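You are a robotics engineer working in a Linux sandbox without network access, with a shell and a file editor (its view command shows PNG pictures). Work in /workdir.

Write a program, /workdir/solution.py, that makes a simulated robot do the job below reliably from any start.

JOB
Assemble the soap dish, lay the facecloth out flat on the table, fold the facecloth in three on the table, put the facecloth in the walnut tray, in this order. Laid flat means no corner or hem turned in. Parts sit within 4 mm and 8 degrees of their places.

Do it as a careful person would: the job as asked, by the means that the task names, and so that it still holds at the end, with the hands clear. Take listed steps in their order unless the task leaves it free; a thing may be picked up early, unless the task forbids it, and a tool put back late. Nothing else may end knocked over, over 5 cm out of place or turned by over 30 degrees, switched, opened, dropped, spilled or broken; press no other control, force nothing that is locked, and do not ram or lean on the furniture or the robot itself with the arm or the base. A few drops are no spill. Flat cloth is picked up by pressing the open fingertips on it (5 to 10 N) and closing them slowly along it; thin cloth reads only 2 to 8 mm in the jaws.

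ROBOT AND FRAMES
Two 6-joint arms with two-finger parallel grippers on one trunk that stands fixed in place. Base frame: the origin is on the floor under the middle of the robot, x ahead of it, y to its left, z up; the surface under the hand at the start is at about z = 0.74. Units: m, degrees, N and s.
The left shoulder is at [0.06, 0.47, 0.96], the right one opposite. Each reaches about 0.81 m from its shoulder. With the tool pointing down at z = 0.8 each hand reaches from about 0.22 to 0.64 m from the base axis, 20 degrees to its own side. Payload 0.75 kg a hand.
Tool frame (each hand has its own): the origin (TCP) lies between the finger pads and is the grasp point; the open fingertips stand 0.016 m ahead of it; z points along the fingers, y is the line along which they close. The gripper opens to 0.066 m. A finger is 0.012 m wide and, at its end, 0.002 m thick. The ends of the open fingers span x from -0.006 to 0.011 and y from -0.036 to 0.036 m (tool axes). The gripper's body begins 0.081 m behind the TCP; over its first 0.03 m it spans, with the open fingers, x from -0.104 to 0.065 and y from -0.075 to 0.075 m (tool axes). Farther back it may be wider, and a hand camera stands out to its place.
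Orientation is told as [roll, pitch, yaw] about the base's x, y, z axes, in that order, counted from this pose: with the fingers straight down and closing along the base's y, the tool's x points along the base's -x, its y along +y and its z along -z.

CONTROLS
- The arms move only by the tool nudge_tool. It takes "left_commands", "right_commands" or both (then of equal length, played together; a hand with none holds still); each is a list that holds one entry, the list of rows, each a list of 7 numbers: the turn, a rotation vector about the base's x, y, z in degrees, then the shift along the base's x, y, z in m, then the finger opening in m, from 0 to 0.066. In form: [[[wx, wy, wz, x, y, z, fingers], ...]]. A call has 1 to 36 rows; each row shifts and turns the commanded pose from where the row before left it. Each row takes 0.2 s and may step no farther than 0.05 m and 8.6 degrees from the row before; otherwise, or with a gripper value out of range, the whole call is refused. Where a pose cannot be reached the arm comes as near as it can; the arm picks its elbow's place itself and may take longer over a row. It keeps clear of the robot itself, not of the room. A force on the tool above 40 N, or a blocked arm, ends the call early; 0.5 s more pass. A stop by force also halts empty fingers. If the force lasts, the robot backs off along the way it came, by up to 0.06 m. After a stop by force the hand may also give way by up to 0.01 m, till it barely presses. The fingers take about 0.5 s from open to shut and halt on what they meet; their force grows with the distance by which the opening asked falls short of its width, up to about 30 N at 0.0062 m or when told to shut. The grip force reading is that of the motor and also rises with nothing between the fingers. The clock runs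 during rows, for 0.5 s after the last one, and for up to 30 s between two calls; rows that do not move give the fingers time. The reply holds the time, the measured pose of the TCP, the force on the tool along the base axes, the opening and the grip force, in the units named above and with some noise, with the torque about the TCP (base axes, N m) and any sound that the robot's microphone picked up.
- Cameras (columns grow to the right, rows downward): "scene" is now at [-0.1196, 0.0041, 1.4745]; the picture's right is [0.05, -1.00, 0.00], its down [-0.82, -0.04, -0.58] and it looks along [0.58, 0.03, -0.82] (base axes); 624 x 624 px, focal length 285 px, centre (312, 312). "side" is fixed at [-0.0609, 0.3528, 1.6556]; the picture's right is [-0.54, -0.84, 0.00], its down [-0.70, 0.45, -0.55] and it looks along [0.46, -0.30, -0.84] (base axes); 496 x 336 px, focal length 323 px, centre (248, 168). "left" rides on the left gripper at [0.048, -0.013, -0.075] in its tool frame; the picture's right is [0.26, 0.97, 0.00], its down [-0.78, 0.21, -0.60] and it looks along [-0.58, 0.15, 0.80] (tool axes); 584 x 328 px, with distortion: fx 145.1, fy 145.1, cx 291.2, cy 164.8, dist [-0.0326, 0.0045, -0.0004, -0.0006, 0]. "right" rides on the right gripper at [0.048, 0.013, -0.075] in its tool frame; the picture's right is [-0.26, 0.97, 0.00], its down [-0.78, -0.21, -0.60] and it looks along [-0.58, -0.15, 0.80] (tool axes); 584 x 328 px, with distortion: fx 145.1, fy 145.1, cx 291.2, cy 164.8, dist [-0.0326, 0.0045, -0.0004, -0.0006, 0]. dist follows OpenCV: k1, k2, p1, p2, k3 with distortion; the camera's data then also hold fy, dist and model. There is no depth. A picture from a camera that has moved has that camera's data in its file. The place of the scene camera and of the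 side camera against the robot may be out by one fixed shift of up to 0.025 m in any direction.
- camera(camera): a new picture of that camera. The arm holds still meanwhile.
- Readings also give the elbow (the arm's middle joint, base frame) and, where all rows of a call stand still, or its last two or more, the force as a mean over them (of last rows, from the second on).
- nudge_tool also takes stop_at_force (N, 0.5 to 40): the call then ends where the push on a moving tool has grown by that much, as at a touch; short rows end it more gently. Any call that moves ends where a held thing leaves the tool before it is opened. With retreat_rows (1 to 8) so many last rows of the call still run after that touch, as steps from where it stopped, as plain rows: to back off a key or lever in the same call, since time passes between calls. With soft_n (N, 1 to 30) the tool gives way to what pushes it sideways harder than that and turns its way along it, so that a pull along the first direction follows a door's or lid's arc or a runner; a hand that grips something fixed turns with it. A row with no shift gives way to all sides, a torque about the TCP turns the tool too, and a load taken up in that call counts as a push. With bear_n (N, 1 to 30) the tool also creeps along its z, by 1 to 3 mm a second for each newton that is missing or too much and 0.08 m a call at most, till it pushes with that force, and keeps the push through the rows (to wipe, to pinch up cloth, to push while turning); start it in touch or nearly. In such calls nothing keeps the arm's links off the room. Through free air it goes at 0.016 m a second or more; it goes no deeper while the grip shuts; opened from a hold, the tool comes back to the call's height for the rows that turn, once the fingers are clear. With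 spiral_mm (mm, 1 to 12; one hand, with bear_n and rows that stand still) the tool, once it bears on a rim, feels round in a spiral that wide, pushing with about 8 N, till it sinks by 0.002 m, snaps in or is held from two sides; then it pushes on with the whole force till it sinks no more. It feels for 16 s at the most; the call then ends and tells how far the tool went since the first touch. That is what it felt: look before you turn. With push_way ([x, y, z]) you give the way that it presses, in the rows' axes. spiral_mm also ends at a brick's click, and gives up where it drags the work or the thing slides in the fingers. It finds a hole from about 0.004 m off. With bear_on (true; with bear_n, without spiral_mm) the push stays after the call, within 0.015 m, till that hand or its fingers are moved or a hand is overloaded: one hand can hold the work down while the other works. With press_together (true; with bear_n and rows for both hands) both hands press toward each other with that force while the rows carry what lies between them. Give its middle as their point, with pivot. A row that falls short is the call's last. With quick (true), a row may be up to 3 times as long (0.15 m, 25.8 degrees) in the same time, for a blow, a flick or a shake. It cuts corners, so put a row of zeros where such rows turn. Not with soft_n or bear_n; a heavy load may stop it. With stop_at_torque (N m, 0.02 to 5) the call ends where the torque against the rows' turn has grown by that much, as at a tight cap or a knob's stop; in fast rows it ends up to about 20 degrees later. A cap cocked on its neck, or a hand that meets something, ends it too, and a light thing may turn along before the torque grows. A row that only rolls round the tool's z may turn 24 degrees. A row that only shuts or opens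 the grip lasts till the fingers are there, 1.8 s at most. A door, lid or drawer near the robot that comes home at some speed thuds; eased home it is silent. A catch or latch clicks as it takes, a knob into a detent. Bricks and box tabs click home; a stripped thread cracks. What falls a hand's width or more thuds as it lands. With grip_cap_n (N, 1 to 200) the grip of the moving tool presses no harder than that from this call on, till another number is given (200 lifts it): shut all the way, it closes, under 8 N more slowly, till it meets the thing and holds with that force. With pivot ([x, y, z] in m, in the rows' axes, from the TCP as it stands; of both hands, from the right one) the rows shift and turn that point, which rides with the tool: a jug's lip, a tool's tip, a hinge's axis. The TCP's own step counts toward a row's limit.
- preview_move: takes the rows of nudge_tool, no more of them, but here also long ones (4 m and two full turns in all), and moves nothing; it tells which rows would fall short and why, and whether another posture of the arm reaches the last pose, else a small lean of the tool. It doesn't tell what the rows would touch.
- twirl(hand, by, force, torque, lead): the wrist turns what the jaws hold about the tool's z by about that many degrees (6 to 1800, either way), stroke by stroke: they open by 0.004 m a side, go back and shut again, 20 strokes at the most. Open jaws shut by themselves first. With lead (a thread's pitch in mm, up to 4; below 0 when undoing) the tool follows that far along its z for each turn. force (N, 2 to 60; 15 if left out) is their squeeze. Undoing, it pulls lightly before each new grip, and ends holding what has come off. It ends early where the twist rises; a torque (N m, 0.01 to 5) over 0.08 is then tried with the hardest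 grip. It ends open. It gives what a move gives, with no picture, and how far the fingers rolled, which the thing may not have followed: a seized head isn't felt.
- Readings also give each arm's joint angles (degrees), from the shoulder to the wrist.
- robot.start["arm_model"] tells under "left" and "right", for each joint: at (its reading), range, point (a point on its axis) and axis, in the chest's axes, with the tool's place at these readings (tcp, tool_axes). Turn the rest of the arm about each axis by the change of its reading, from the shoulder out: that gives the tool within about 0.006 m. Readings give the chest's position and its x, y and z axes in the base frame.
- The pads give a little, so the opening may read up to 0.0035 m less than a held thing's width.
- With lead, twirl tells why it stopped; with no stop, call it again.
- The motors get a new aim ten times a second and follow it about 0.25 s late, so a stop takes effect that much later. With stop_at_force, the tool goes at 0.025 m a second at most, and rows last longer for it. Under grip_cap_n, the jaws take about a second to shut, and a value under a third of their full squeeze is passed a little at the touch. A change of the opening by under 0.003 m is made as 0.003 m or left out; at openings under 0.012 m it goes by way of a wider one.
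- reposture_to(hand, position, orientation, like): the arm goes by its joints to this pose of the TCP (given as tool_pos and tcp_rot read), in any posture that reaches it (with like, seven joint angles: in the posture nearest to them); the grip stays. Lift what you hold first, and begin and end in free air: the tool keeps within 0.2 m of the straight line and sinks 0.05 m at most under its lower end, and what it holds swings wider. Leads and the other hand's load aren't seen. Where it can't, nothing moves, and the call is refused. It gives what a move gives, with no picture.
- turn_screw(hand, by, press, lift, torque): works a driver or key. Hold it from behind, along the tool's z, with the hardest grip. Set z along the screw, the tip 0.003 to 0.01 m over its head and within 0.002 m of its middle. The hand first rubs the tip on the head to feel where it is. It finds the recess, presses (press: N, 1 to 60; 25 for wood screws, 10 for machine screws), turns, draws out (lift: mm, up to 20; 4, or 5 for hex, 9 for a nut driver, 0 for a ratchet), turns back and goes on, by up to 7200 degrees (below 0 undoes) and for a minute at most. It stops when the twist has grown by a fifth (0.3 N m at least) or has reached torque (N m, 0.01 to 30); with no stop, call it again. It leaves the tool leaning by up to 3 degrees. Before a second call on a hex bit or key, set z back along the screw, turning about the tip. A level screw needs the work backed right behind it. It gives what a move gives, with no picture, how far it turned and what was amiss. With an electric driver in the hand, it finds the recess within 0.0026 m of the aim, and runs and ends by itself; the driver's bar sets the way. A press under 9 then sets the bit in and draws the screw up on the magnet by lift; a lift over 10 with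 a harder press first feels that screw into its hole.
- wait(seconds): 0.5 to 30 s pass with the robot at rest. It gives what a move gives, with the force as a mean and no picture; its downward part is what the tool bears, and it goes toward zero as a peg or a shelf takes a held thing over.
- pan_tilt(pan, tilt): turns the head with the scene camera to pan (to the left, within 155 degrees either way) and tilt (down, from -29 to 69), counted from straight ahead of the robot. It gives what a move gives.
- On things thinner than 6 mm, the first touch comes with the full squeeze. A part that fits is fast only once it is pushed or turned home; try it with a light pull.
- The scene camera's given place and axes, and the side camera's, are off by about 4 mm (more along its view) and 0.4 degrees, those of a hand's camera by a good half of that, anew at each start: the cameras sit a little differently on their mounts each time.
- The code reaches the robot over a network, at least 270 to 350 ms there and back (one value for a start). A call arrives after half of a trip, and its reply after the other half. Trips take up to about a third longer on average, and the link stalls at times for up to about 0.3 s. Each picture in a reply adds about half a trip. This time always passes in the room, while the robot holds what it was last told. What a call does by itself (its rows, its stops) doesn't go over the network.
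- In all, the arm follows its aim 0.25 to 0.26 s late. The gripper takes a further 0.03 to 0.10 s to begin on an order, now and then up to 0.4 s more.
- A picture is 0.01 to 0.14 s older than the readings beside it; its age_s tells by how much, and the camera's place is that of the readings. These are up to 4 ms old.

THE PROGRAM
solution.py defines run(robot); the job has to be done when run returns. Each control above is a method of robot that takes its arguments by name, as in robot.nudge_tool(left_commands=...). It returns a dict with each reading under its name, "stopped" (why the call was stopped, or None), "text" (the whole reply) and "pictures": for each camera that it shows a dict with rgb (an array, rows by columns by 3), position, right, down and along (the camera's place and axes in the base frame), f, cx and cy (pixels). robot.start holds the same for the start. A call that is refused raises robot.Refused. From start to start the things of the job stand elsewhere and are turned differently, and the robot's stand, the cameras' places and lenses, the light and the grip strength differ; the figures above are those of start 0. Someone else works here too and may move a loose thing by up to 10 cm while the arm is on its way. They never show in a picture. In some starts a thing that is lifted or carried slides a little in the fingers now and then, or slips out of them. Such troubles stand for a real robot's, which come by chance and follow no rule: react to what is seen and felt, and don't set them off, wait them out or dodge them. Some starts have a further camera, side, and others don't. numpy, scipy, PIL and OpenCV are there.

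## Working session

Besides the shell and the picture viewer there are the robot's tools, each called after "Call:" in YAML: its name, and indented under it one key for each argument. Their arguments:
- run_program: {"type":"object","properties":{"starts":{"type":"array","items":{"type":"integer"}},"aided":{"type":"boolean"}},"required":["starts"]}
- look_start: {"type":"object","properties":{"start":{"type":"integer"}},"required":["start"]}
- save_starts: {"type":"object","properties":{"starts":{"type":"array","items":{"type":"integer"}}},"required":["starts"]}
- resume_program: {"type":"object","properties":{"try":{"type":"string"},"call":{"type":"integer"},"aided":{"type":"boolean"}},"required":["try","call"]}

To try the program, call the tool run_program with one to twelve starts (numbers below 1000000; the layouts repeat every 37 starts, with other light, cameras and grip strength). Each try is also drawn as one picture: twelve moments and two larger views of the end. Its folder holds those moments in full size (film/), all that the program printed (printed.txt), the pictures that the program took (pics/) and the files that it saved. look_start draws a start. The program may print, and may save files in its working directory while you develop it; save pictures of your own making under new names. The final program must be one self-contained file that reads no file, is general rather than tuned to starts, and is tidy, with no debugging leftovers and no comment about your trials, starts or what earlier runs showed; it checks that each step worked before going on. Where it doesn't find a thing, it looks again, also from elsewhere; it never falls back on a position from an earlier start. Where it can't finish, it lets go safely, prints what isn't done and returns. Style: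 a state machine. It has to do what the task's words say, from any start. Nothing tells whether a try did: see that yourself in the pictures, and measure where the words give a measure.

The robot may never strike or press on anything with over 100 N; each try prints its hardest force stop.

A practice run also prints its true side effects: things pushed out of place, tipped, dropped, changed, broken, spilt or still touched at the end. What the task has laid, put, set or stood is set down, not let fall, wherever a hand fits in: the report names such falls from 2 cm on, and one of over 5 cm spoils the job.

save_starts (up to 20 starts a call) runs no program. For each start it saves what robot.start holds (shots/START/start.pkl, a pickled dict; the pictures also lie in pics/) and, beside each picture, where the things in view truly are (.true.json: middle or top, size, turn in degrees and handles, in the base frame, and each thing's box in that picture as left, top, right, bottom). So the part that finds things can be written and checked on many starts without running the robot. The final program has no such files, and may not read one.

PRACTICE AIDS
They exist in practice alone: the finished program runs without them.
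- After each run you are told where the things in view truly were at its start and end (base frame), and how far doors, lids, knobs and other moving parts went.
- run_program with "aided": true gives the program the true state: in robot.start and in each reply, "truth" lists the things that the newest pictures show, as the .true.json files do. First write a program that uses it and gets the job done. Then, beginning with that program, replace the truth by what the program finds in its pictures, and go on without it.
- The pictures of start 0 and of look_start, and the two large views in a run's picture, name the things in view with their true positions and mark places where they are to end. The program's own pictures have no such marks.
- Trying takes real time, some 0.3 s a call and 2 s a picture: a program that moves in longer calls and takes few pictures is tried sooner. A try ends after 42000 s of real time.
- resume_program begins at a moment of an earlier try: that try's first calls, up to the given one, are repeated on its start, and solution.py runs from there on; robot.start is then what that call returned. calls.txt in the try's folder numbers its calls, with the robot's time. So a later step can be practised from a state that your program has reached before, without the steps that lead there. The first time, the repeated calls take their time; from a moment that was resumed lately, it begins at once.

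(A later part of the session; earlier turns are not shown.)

View /workdir/view/s.png

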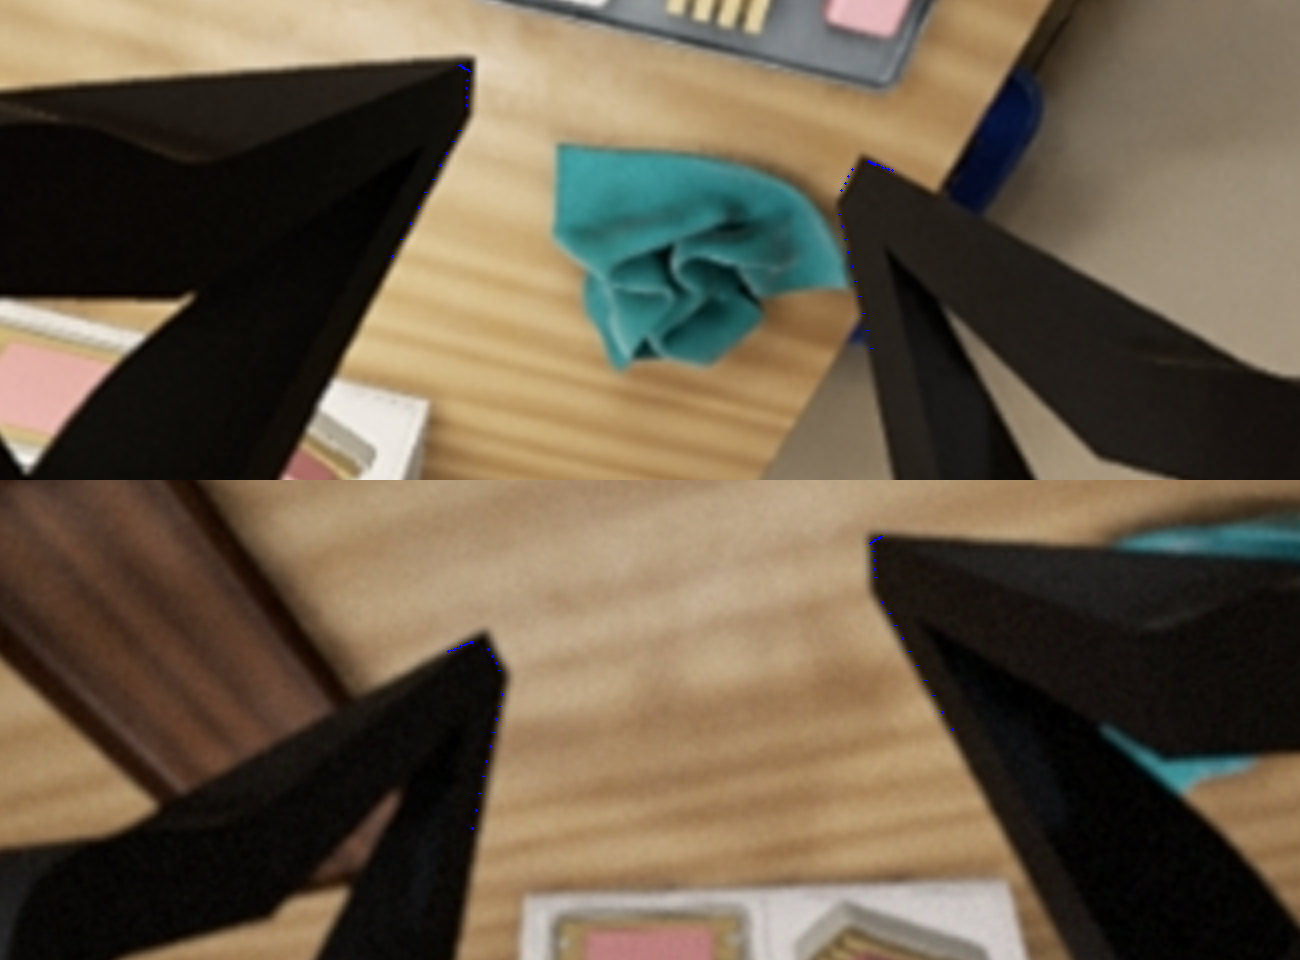

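```bash
cd /workdir; ls -la . dev runs; cat dev/a_motion.py
```

```text
.:
total 36
drwxr-xr-x  8 agent agent 4096 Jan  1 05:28 .
drwxr-xr-x 22 root  root  4096 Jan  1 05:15 ..
drwxr-xr-x  3 agent agent 4096 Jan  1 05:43 dev
drwxr-xr-x  2 agent agent 4096 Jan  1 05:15 pics
drwxr-xr-x 11 agent agent 4096 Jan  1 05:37 runs
drwxr-xr-x 42 agent agent 4096 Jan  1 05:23 shots
-rw-r--r--  1 agent agent 1192 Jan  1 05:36 solution.py
drwxr-xr-x  3 agent agent 4096 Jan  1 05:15 start0
drwxr-xr-x  2 agent agent 4096 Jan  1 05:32 view

dev:
total 128
drwxr-xr-x 3 agent agent  4096 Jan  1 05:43 .
drwxr-xr-x 8 agent agent  4096 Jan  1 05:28 ..
drwxr-xr-x 2 agent agent  4096 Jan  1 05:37 __pycache__
-rw-r--r-- 1 agent agent  8934 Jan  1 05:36 a_motion.py
-rw-r--r-- 1 agent agent 13683 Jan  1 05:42 b_vision.py
-rw-r--r-- 1 agent agent  1321 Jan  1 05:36 dbg.py
-rw-r--r-- 1 agent agent  4487 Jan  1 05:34 lib0.py
-rw-r--r-- 1 agent agent 26933 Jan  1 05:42 poses.pkl
-rw-r--r-- 1 agent agent  1184 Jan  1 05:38 sheet.py
-rw-r--r-- 1 agent agent 26814 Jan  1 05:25 summary.txt
-rw-r--r-- 1 agent agent  1283 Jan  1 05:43 t_finger.py
-rw-r--r-- 1 agent agent  2386 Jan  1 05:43 t_finger2.py
-rw-r--r-- 1 agent agent  2726 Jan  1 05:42 t_fit.py
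-rw-r--r-- 1 agent agent  1042 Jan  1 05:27 util.py

runs:
total 44
drwxr-xr-x 11 agent agent 4096 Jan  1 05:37 .
drwxr-xr-x  8 agent agent 4096 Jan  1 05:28 ..
drwxr-xr-x  4 agent agent 4096 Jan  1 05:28 003_start0
drwxr-xr-x  4 agent agent 4096 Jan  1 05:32 004_start0
drwxr-xr-x  4 agent agent 4096 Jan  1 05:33 005_start1
drwxr-xr-x  4 agent agent 4096 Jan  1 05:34 005_start4
drwxr-xr-x  4 agent agent 4096 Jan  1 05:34 005_start6
drwxr-xr-x  4 agent agent 4096 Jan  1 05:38 006_start0
drwxr-xr-x  4 agent agent 4096 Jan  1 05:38 006_start1
drwxr-xr-x  4 agent agent 4096 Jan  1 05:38 006_start2
drwxr-xr-x  4 agent agent 4096 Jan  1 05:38 006_start7
import cv2
import numpy as np
from scipy import ndimage, optimize
from scipy.spatial.transform import Rotation

HANDS = ("left", "right")
UP = np.array([0.0, 0.0, 1.0])

# ---------------------------------------------------------------- the arms

SHOULDER = {"left": np.array([0.06, 0.47, 0.96]), "right": np.array([0.06, -0.47, 0.96])}
UPPER_ARM, UPPER_ARM_BEND, FOREARM, TOOL_LENGTH = 0.30585, 11.227, 0.3, 0.1997
FINGERTIP = 0.016
OPEN = 0.066
JOINT_GIVE = np.array([0.40, 0.45, 0.38, 2.5, 1.4, 2.5])                # degrees per N m
FRICTION_RISING = np.array([-0.25, -1.45, -1.4, -0.05, -0.25, -0.04])   # N m, refined on the way
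FRICTION_FALLING = np.array([0.2, 2.6, 1.85, 0.05, 0.25, 0.02])


def unit(v):
    v = np.asarray(v, float)
    return v / max(np.linalg.norm(v), 1e-12)


def heading(v):
    return float(np.degrees(np.arctan2(v[1], v[0])))


def way(degrees):
    return np.array([np.cos(np.radians(degrees)), np.sin(np.radians(degrees))])


def wrap(degrees, period=360.0):
    return (degrees + period / 2) % period - period / 2


def at(xy, z):
    return np.array([xy[0], xy[1], z], float)


def turn(vector):
    return Rotation.from_rotvec(vector, degrees=True).as_matrix()


def turn_between(start, end):
    return Rotation.from_matrix(end @ start.T).as_rotvec(degrees=True)


def rot_z(degrees):
    c, s = way(degrees)
    return np.array([[c, -s, 0], [s, c, 0], [0, 0, 1.0]])


def rot_y(degrees):
    c, s = way(degrees)
    return np.array([[c, 0, s], [0, 1.0, 0], [-s, 0, c]])


def pointing(yaw, lean=0.0, toward=0.0):
    """Tool axes with the fingers down, turned by yaw, their tips then leant toward a heading."""
    c, s = way(toward)
    return turn(lean * np.array([s, -c, 0.0])) @ rot_z(yaw) @ np.diag([-1.0, 1.0, -1.0])


def forward(hand, q):
    """TCP place, tool axes, and each joint's axis and a point on it."""
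    waist = rot_z(q[0])
    elbow = SHOULDER[hand] + UPPER_ARM * (waist @ rot_y(q[1] + UPPER_ARM_BEND))[:, 2]
    forearm = waist @ rot_y(q[1] + q[2])
    wrist = elbow + FOREARM * forearm[:, 2]
    rolled = forearm @ rot_z(q[3])
    tool = rolled @ rot_y(q[4]) @ rot_z(q[5])
    axes = np.array([UP, waist[:, 1], waist[:, 1], forearm[:, 2], rolled[:, 1], tool[:, 2]])
    points = np.array([SHOULDER[hand], SHOULDER[hand], elbow, wrist, wrist, wrist])
    return wrist + TOOL_LENGTH * tool[:, 2], tool, axes, points


def inverse(hand, position, tool):
    w = position - TOOL_LENGTH * tool[:, 2] - SHOULDER[hand]
    d = np.linalg.norm(w)
    slope = np.degrees(np.arctan2(np.hypot(w[0], w[1]), w[2]))
    above = np.degrees(np.arccos(np.clip((UPPER_ARM**2 + d * d - FOREARM**2) / (2 * UPPER_ARM * d), -1, 1)))
    below = np.degrees(np.arccos(np.clip((FOREARM**2 + d * d - UPPER_ARM**2) / (2 * FOREARM * d), -1, 1)))
    shoulder = slope - above - UPPER_ARM_BEND
    m = (rot_z(heading(w)) @ rot_y(slope + below)).T @ tool
    return np.array([heading(w), shoulder, slope + below - shoulder, heading(m[:2, 2]),
                     np.degrees(np.arccos(np.clip(m[2, 2], -1, 1))), heading([-m[2, 0], m[2, 1]])])


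def reachable(hand, position, tool):
    q = inverse(hand, position, tool)
    return -60 < q[1] < 60 and 42 < q[2] < 160 and abs(q[3]) < 120 and 15 < q[4] < 116 and abs(q[5]) < 165


def reaching(hand, position, yaw, lean=0):
    """The most upright tool axes with this yaw that the arm can hold at a place."""
    outward = heading(position - SHOULDER[hand])
    for degrees in range(lean, 85):
        tool = pointing(yaw, degrees, outward)
        if reachable(hand, position, tool):
            return tool
    return pointing(yaw, 60, outward)


class Arms:
    """Moves both hands along paths, leading each joint by what its friction holds back."""

    def __init__(self, robot):
        self.robot = robot
        self.reply = robot.start
        self.jaw = {h: 0.0 if self.reply[h + "_gripper_force"] > 8 else min(self.width(h), OPEN) for h in HANDS}
        self.friction = {h: {1: FRICTION_RISING.copy(), -1: FRICTION_FALLING.copy()} for h in HANDS}

    def position(self, hand):
        return np.array(self.reply[hand + "_tool_pos"], float)

    def tool(self, hand):
        turned = Rotation.from_euler("xyz", self.reply[hand + "_tcp_rot"], degrees=True)
        return turned.as_matrix() @ pointing(0)

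    def width(self, hand):
        return float(self.reply[hand + "_grip_width"])

    def joints(self, hand):
        return inverse(hand, self.position(hand), self.tool(hand))

    def torques(self, hand):
        _, _, axes, points = forward(hand, self.joints(hand))
        arm = np.cross(axes[:3], points[3] - points[:3]) @ np.array(self.reply[hand + "_force"], float)
        return np.r_[arm, axes[3:] @ np.array(self.reply[hand + "_wrist_torque"], float)]

    def send(self, rows, **options):
        count = max(len(r) for r in rows.values())
        rows = {h: [[float(x) for x in row] for row in r] + [[0.0] * 6 + [float(r[-1][6])]] * (count - len(r))
                for h, r in rows.items()}
        for first in range(0, count, 36):
            part = {h: r[first:first + 36] for h, r in rows.items()}
            self.reply = self.robot.nudge_tool(**{h + "_commands": [r] for h, r in part.items()}, **options)
            self.jaw.update({h: r[-1][6] for h, r in part.items()})
            if self.reply["stopped"] or "out of reach" in self.reply["text"]:
                return False
        return True

    def follow(self, paths, step=0.025, twist=6.0, jaw=None, rest=0, free=True, **options):
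        """paths: for each hand the same number of (position, tool axes), passed together."""
        poses = {h: [(self.position(h), self.tool(h))] for h in paths}
        for goals in zip(*paths.values()):
            legs = {h: (poses[h][-1], p - poses[h][-1][0], turn_between(poses[h][-1][1], tool))
                    for h, (p, tool) in zip(paths, goals)}
            count = int(np.ceil(max(max(np.linalg.norm(shift) / step, np.linalg.norm(spin) / twist, 1e-6)
                                    for _, shift, spin in legs.values())))
            for h, ((p, tool), shift, spin) in legs.items():
                poses[h] += [(p + shift * k / count, turn(spin * k / count) @ tool) for k in range(1, count + 1)]
        rows, runs = {}, {}
        for h in paths:
            steps, runs[h] = self.lead(h, poses[h])
            rows[h] = steps
        rows = self.within_limits(rows)
        rows = {h: [list(s) + [self.jaw[h] if jaw is None else jaw] for s in r + [np.zeros(6)] * rest]
                for h, r in rows.items()}
        done = self.send(rows, **options)
        if done and free:
            for h in paths:
                torques = self.torques(h)
                for j in np.flatnonzero(np.abs(runs[h]) > 3.0):
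                    known = self.friction[h][int(np.sign(runs[h][j]))]
                    known[j] += 0.3 * np.clip(torques[j] - known[j], -0.6, 0.6)
        return done

    def lead(self, hand, poses):
        """Steps of the commanded pose that make the real one pass these poses; each joint's last run."""
        lag = -JOINT_GIVE * self.torques(hand)
        rising, falling = (-JOINT_GIVE * self.friction[hand][s] for s in (1, -1))
        q = inverse(hand, *poses[0])
        position, tool = forward(hand, q + lag)[:2]
        steps, run = [], np.zeros(6)
        for pose in poses[1:]:
            change = wrap(inverse(hand, *pose) - q)
            q = q + change
            run = np.where(run * change > 0, run + change, change)
            lag = np.clip(lag, falling, rising)
            lag = lag + (np.where(change > 0, rising, falling) - lag) * np.minimum(np.abs(change) / 0.25, 1.0)
            new_position, new_tool = forward(hand, q + lag)[:2]
            steps.append(np.r_[turn_between(tool, new_tool), new_position - position])
            position, tool = new_position, new_tool
        return steps, run

    @staticmethod
    def within_limits(rows):
        cut = {h: [] for h in rows}
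        for steps in zip(*rows.values()):
            count = int(max(max(np.linalg.norm(s[:3]) / 8.4, np.linalg.norm(s[3:]) / 0.048) for s in steps)) + 1
            for h, s in zip(rows, steps):
                cut[h] += [s / count] * count
        return cut

    def go(self, goals, within=None, tries=3, **options):
        """Moves each hand to a (position, tool axes); with `within`, corrects till it is that near."""
        done = self.follow({h: [g] for h, g in goals.items()}, **options)
        for _ in range(tries if within and done else 0):
            off = {h: [g] for h, g in goals.items() if np.linalg.norm(self.position(h) - g[0]) > within}
            if not off:
                break
            self.follow(off)
        return done

    def jaws(self, hands, opening, rows=1, **options):
        return self.send({h: [[0.0] * 6 + [w] for w in np.linspace(self.jaw[h], opening, rows + 1)[1:]]
                          for h in hands}, **options)
```

```bash
cd /workdir; cat dev/b_vision.py; cat dev/dbg.py dev/sheet.py dev/util.py
```

```text
from a_motion import *  # JOIN

# ---------------------------------------------------------------- pictures

TABLE = 0.74


def shades(rgb):
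    """Brightness, redness and yellowness on a log scale, where light and colour cast only add."""
    r, g, b = np.moveaxis(np.log(np.asarray(rgb, np.float32) + 12), -1, 0)
    return np.stack([(r + g + b) / 3, 2 * (r - g), 2 * (g - b)], -1)


class View:
    """A picture with its camera. The rows of `axes` are the picture's right, down and along."""

    def __init__(self, picture):
        self.rgb = np.asarray(picture["rgb"], np.float32)
        self.shades = shades(cv2.GaussianBlur(self.rgb, (0, 0), 0.6))
        self.eye = np.array(picture["position"], float)
        u, _, v = np.linalg.svd(np.array([picture["right"], picture["down"], picture["along"]], float))
        self.axes = u @ v
        self.lens = np.array([[picture["f"], 0, picture["cx"] - 0.5],
                              [0, picture.get("fy", picture["f"]), picture["cy"] - 0.5], [0, 0, 1]])
        self.dist = np.array(picture.get("dist", np.zeros(5)), float)
        self.clear = np.ones(self.rgb.shape[:2], np.float32)

    def hide_fingers(self):
        """Marks the black fingers, which reach in from the lower edge of a hand camera's picture."""
        dark = (cv2.blur(self.rgb, (3, 3)).max(2) < 62).astype(np.uint8)
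        bulk = cv2.morphologyEx(dark, cv2.MORPH_OPEN, np.ones((9, 9), np.uint8))
        labels = cv2.connectedComponents(bulk)[1]
        fingers = np.isin(labels, labels[-12][labels[-12] > 0]).astype(np.uint8)
        for _ in range(14):
            fingers = cv2.dilate(fingers, np.ones((3, 3), np.uint8)) & dark
        self.clear = 1.0 - cv2.dilate(fingers, np.ones((7, 7), np.uint8)).astype(np.float32)

    def pixels(self, points, eye=None, axes=None):
        d = (np.asarray(points, float) - (self.eye if eye is None else eye)) @ (self.axes if axes is None else axes).T
        depth = np.maximum(d[..., 2], 0.3 * np.hypot(d[..., 0], d[..., 1]) + 1e-9)
        x, y = d[..., 0] / depth, d[..., 1] / depth
        k1, k2, p1, p2, k3 = self.dist
        r2 = x * x + y * y
        gain = 1 + r2 * (k1 + r2 * (k2 + r2 * k3))
        x, y = x * gain + 2 * p1 * x * y + p2 * (r2 + 2 * x * x), y * gain + p1 * (r2 + 2 * y * y) + 2 * p2 * x * y
        return np.stack([self.lens[0, 0] * x + self.lens[0, 2], self.lens[1, 1] * y + self.lens[1, 2]], -1)

    def on_level(self, pixels, z):
        flat = cv2.undistortPoints(np.asarray(pixels, float).reshape(-1, 1, 2), self.lens, self.dist)[:, 0]
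        rays = np.c_[flat, np.ones(len(flat))] @ self.axes
        return self.eye + rays * ((z - self.eye[2]) / np.minimum(rays[:, 2:], -1e-3))

    def sample(self, image, pixels):
        pixels = np.asarray(pixels, np.float32)
        return cv2.remap(image, pixels[..., 0], pixels[..., 1], cv2.INTER_LINEAR, borderValue=0)


class Plan:
    """A square of the table seen from straight above: rows run along x, columns along y."""

    def __init__(self, centre, half, grain, yaw=0.0):
        self.centre, self.grain = np.array(centre[:2], float), grain
        self.middle = int(round(half / grain))
        self.turn = rot_z(yaw)[:2, :2]

    def places(self, cells):
        return self.centre + (np.asarray(cells, float) - self.middle) * self.grain @ self.turn.T

    def cells(self, places):
        return (np.asarray(places, float)[..., :2] - self.centre) @ self.turn / self.grain + self.middle

    def grid(self):
        return self.places(np.moveaxis(np.indices((2 * self.middle + 1,) * 2), 0, -1))

    def pixels(self, view, z):
        grid = self.grid()
        return view.pixels(np.dstack([grid, np.full(grid.shape[:2], z)]))


# ---------------------------------------------------------------- rigid things

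GREY, WOOD, WHITE, SHADOW = (130, 133, 138), (205, 170, 120), (232, 229, 225), (50, 48, 45)


class Shape:
    """A rounded box standing on its foot. `tell` weighs the shades so that the box is the higher."""

    def __init__(self, size, colour, tell, corner, rounding=0.0, taper=0.0, grounds=(GREY, WOOD)):
        self.size, self.colour, self.tell = np.array(size), colour, np.array(tell, np.float32)
        self.corner, self.rounding, self.taper, self.grounds = corner, rounding, taper, grounds

    def pattern(self, x, y, ground):
        inside = (np.abs(x) < self.size[0] / 2) & (np.abs(y) < self.size[1] / 2)
        return np.where(inside[..., None], self.colour, ground)

    def sides(self):
        """Points of the footprint's straight sides and their outward normals."""
        points, normals = [], []
        for k in (0, 1):
            run = self.size[1 - k] / 2 - self.corner
            along = np.linspace(-run, run, int(np.clip(run / 0.002, 8, 30)))
            for sign in (-1, 1):
                points.append(np.outer(along, np.eye(3)[1 - k]) + sign * self.size[k] / 2 * np.eye(3)[k])
                normals.append(np.tile(sign * np.eye(3)[k], (len(along), 1)))
        return np.vstack(points), np.vstack(normals)

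    def outline(self, eye):
        """Points of the outline seen from `eye`, their tangents, outward normals and weights."""
        points, normals = self.sides()
        top = points + (self.size[2] - self.rounding) * UP - self.rounding * normals
        foot = points + self.rounding * UP - (self.rounding + self.taper) * normals
        tangents = np.cross(UP, normals)
        facing = np.einsum("ij,ij->i", np.cross(tangents, top - foot), eye - top) > 0
        core = np.where(facing[:, None], foot, top)
        across = np.cross(tangents, eye - core)
        across /= np.linalg.norm(across, axis=1, keepdims=True)
        return core + self.rounding * across, tangents, across, np.where(facing, 0.35, 1.0)


class Slats(Shape):
    """The rack: four slats on two cross bars."""
    WIDTH, PITCH = 0.010, 0.016

    def pattern(self, x, y, ground):
        inside = (np.abs(x) < self.size[0] / 2) & (np.abs(y) < self.size[1] / 2)
        slat = np.abs(y % self.PITCH - self.PITCH / 2) < self.WIDTH / 2
        gap = 0.75 * np.array(SHADOW) + 0.25 * np.array(ground)
        return np.where(inside[..., None], np.where(slat[..., None], self.colour, gap), ground)

    def outline(self, eye):
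        points, normals, ends = [], [], []
        for middle in (np.arange(4) - 1.5) * self.PITCH:
            for sign in (-1, 1):
                for x in np.linspace(-0.048, 0.048, 14):
                    points.append([x, middle + sign * self.WIDTH / 2, self.size[2]])
                    normals.append([0, sign, 0])
                for y in (-0.002, 0, 0.002):
                    points.append([sign * self.size[0] / 2, middle + y, self.size[2]])
                    normals.append([sign, 0, 0])
        points, normals = np.array(points), np.array(normals, float)
        facing = np.einsum("ij,ij->i", normals, eye - points) > 0.004
        return points, np.cross(UP, normals), normals, np.where(facing, 0.15, 1.0)


SHAPES = {
    "dish": Shape((0.118, 0.070, 0.018), WHITE, (1.0, 0.0, -0.6), 0.012, 0.0015, 0.002),
    "rack": Slats((0.105, 0.058, 0.021), (215, 190, 130), (0.8, 0.0, 0.6), 0.0, grounds=(GREY, WOOD, WHITE)),
    "soap": Shape((0.074, 0.046, 0.024), (232, 170, 175), (0.2, 0.8, -0.4), 0.009, 0.005),
    "grey tray": Shape((0.150, 0.290, 0.013), GREY, (0.0, -0.4, -0.8), 0.02, 0.001, 0.003, (WOOD,)),
    "walnut tray": Shape((0.350, 0.190, 0.026), (110, 75, 58), (-1.0, 0.0, 0.0), 0.025, 0.001, 0.003, (WOOD,)),
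}


class Thing:
    """A shape at a place: `foot` is the middle of its underside, `axes` its own axes as columns."""

    def __init__(self, name, foot, axes):
        self.name, self.shape = name, SHAPES[name]
        self.foot, self.axes = np.array(foot, float), axes

    @property
    def yaw(self):
        return wrap(heading(self.axes[:, 0]), 180)

    def corners(self, margin=0.0):
        half = self.shape.size[:2] / 2 + margin
        return self.foot[:2] + (np.array([[1, 1], [-1, 1], [-1, -1], [1, -1]]) * half) @ self.axes[:2, :2].T


def search(view, name, foot_z, centre, reach, yaws=range(-90, 90, 6)):
    """Best match of a shape's pattern within `reach` of a place: (likeness up to 1, Thing)."""
    shape = SHAPES[name]
    grain = 0.002 if shape.size[0] * shape.size[1] < 0.02 else 0.005
    half = np.round((shape.size[:2] / 2 + 5 * grain) / grain).astype(int)
    x, y = np.meshgrid(*[np.arange(-h, h + 1) * grain for h in half], indexing="ij")
    patterns = [shades(cv2.GaussianBlur(shape.pattern(x, y, g).astype(np.float32), (0, 0), 0.9)) for g in shape.grounds]
    whole = Plan(centre, reach + np.linalg.norm(half) * grain, grain)
    pixels = whole.pixels(view, foot_z + 0.8 * shape.size[2])
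    clear = view.sample(view.clear, pixels)[..., None]
    seen = view.sample(view.shades, pixels)
    filled = np.where(clear > 0.9, seen, shades(shape.grounds[0]))
    best = (-1.0, None)
    for yaw in yaws:
        plan = Plan(centre, whole.middle * grain, grain, yaw)
        spin = cv2.getRotationMatrix2D((whole.middle,) * 2, -yaw, 1.0)
        image = cv2.warpAffine(filled, spin, filled.shape[:2], borderMode=cv2.BORDER_REPLICATE)
        span = int(reach / grain)
        low = whole.middle - span - half
        image = image[low[0]:image.shape[0] - low[0], low[1]:image.shape[1] - low[1]]
        mean = cv2.blur(image, tuple(2 * half[::-1] + 1))
        spread = np.sqrt(np.maximum(cv2.blur(image * image, tuple(2 * half[::-1] + 1)) - mean * mean, 0).sum(2))
        spread = spread[half[0]:-half[0], half[1]:-half[1]]
        for pattern in patterns:
            contrast = np.sqrt(pattern.var((0, 1)).sum())
            likeness = cv2.matchTemplate(image, pattern, cv2.TM_CCOEFF_NORMED) * np.minimum(spread / (0.6 * contrast), 1)
            hue = (mean[half[0]:-half[0], half[1]:-half[1]] - pattern.mean((0, 1)))[..., 1:]
            likeness -= np.maximum(np.linalg.norm(hue, axis=2) - 0.35, 0)
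            cell = np.unravel_index(np.argmax(likeness), likeness.shape)
            if likeness[cell] > best[0]:
                best = (float(likeness[cell]), Thing(name, at(plan.places(low + half + cell), foot_z), rot_z(yaw)))
    return best


def find_edges(view, thing, span):
    """Where the picture has an edge within `span` pixels of each point of a thing's outline.

    Returns the points (in the thing's axes), the edges' pixels, their normals and their weights."""
    points, tangents, outward, weights = thing.shape.outline((view.eye - thing.foot) @ thing.axes)
    place = lambda p: view.pixels(thing.foot + p @ thing.axes.T)
    pixels = place(points)
    along = place(points + 0.001 * tangents) - pixels
    normals = along[:, ::-1] * [1, -1] / np.maximum(np.linalg.norm(along, axis=1, keepdims=True), 1e-9)
    normals *= np.where(np.einsum("ij,ij->i", normals, place(points + 0.001 * outward) - pixels) < 0, -1, 1)[:, None]
    offsets = np.arange(-span - 1.5, span + 1.51, 0.5)
    lines = pixels[:, None] + offsets[:, None] * normals[:, None]
    image = view.shades @ thing.shape.tell
    side = normals[:, None, ::-1] * [1, -1]
    profile = sum(view.sample(image, lines + k * side) for k in (-1, 0, 1)) / 3
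    profile = np.exp(profile - profile.max(1, keepdims=True))
    fall = profile[:, :-4] - profile[:, 4:]
    offsets = offsets[2:-2]
    peak = 1 + np.argmax((fall * np.exp(-0.5 * (offsets / span) ** 2))[:, 1:-1], axis=1)
    rows = np.arange(len(peak))
    before, height, after = (fall[rows, peak + k] for k in (-1, 0, 1))
    shift = offsets[peak] + 0.25 * np.clip((after - before) / np.maximum(2 * height - before - after, 1e-6), -2, 2)
    clear = view.sample(view.clear, lines)[rows, peak + 2] * view.sample(view.clear, pixels[:, None])[:, 0] > 0.99
    weights = weights * np.clip(height / 0.15, 0, 1) * (height > 0.05)
    keep = clear & (weights > 0)
    return points[keep], (pixels + shift[:, None] * normals)[keep], normals[keep], weights[keep]


def fit(model, spread, spans=(8, 5, 3, 2)):
    """Fits numbers, each 0 give or take its `spread`, so that outlines meet the pictures' edges.

    model(numbers) gives a list of (view, eye, camera axes, thing). Returns the numbers and, for each
    entry of that list, the share of the outline that found its edge."""
    spread = np.asarray(spread, float)
    numbers = np.zeros(len(spread))
    for span in spans:
        edges = []
        for view, eye, axes, thing in model(numbers * spread):
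            view.eye, view.axes = eye, axes
            edges.append(find_edges(view, thing, span))

        def misses(x):
            return [np.einsum("ij,ij->i", view.pixels(t.foot + points @ t.axes.T, eye, axes) - pixels, normals)
                    for (view, eye, axes, t), (points, pixels, normals, _) in zip(model(x * spread), edges)]

        weights = np.concatenate([e[3] for e in edges])
        now = np.concatenate(misses(numbers))
        slopes = np.stack([np.concatenate(misses(numbers + 1e-3 * e)) - now for e in np.eye(len(spread))], 1) / 1e-3
        change = np.zeros(len(spread))
        for scale in np.geomspace(span, span / 4, 6):
            trust = 0.5 * weights / (1 + ((now + slopes @ change) / scale) ** 2) ** 2
            normal = slopes.T @ (slopes * trust[:, None]) + np.eye(len(spread))
            change = -np.linalg.solve(normal, slopes.T @ (trust * now) + numbers)
        numbers = numbers + change
    shares = []
    for (view, eye, axes, thing), miss, edge in zip(model(numbers * spread), misses(numbers), edges):
        view.eye, view.axes = eye, axes
        whole = thing.shape.outline((eye - thing.foot) @ thing.axes)[3].sum()
        shares.append(float(edge[3][np.abs(miss) < 1.0].sum() / whole))
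    return numbers * spread, shares
import pickle, numpy as np
np.set_printoptions(precision=3,suppress=True,linewidth=200)
class Dbg:
    def __init__(s,robot,arms): s.robot=robot; s.a=arms; s.n=0; s.truth={}; s.take(robot.start)
    def take(s,r):
        for t in r.get('truth',[])[::-1]: s.truth[t['name']]=t
    def pic(s,cam,tag='',quiet=False):
        r=s.robot.camera(camera=cam); s.take(r); return s.save(r['pictures'][cam],cam,tag,quiet)
    def save(s,p,cam,tag,quiet=False):
        p=dict(p); p['reading']={k:v for k,v in s.a.reply.items() if k not in('pictures','text','truth')}; p['truth']=dict(s.truth); p['cam']=cam; p['tag']=tag
        pickle.dump(p,open('p%03d_%s_%s.pkl'%(s.n,cam,tag),'wb')); s.n+=1
        c=s.truth.get('facecloth')
        if c and not quiet: print('   pic',s.n-1,cam,tag,c['own_corners'],c['lies_open'],c['top_z'], {k:v for k,v in c.items() if k not in('own_corners','lies_open','top_z','name','corners','box','centre')})
        return p
    def corners(s): return np.array(s.truth['facecloth']['own_corners'])
    def show(s,tag,hs=('left','right')):
        r=s.a.reply
        print('%-10s t=%.1f stop=%s'%(tag,r['t'],r['stopped']),*['| %s %s %s F%s w%s'%(h[0],r[h+'_tool_pos'],r[h+'_tcp_rot'],r[h+'_force'],r[h+'_grip_width']) for h in hs],*[l for l in r['text'].split('\n') if 'reach' in l or 'sound' in l])
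import sys,glob,pickle,cv2,numpy as np
sys.path.insert(0,'/workdir/dev'); from util import project
run=sys.argv[1]; pat=sys.argv[2] if len(sys.argv)>2 else '*'
cols=int(sys.argv[3]) if len(sys.argv)>3 else 4
if run=='last': run=sorted(glob.glob('/workdir/runs/*'))[-1].split('/')[-1][:3]
ds=sorted(glob.glob(f'/workdir/runs/{run}' + ('' if '_' in run else '*')))
fs=[f for d in ds for f in sorted({f for q in pat.split(',') for f in glob.glob(f'{d}/p{q}.pkl')})]
W=1500//cols if cols>2 else 600; H=int(W*0.7)
ims=[]
for f in fs:
    p=pickle.load(open(f,'rb')); im=p['rgb']
    if p['cam']=='scene':
        u,v=project(p,[0.47,0.0,0.82]).astype(int); k=p['f']/285; w=int(150*k); h=int(105*k); u=np.clip(u,w,624-w); v=np.clip(v,h,624-h)
        im=im[v-h:v+h,u-w:u+w]
    elif p['cam']!='side': im=im[:,58:526]
    im=cv2.resize(im,(W,H),interpolation=cv2.INTER_CUBIC)
    cv2.putText(im,f.split('/')[-2].split('start')[-1]+' '+f.split('/')[-1][1:-4],(5,15),0,0.45,(255,255,0),1); ims.append(im)
while len(ims)%cols: ims.append(np.zeros_like(ims[0]))
cv2.imwrite('/workdir/view/s.png',np.vstack([np.hstack(ims[i:i+cols]) for i in range(0,len(ims),cols)])[:,:,::-1])
print(ds,len(fs))
import pickle, json, cv2, numpy as np
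def load(i): return pickle.load(open(f'/workdir/shots/{i}/start.pkl','rb'))
def truth(i):
    d={}
    for c in ['scene','side','left','right']:
        try: t=json.load(open(f'/workdir/shots/{i}/pics/000_{c}.true.json'))
        except Exception: continue
        for th in t['things']: d.setdefault(th['name'],th)
    return d
def project(p,P):
    P=np.asarray(P,float); d=P-np.asarray(p['position'])
    z=d@np.asarray(p['along']); x=d@np.asarray(p['right'])/z; y=d@np.asarray(p['down'])/z
    if 'dist' in p:
        k1,k2,p1,p2,k3=p['dist']; r2=x*x+y*y; g=1+k1*r2+k2*r2*r2+k3*r2**3
        x,y=x*g+2*p1*x*y+p2*(r2+2*x*x), y*g+p1*(r2+2*y*y)+2*p2*x*y
    return np.stack([p['f']*x+p['cx'],p.get('fy',p['f'])*y+p['cy']],-1)
def ortho(p,x0,x1,y0,y1,z,res):
    xs=np.arange(x1,x0,-res); ys=np.arange(y1,y0,-res)
    X,Y=np.meshgrid(xs,ys,indexing='ij')
    uv=project(p,np.stack([X,Y,np.full_like(X,z)],-1)).astype(np.float32)
    return cv2.remap(p['rgb'],uv[...,0]-0.5,uv[...,1]-0.5,cv2.INTER_CUBIC)
```

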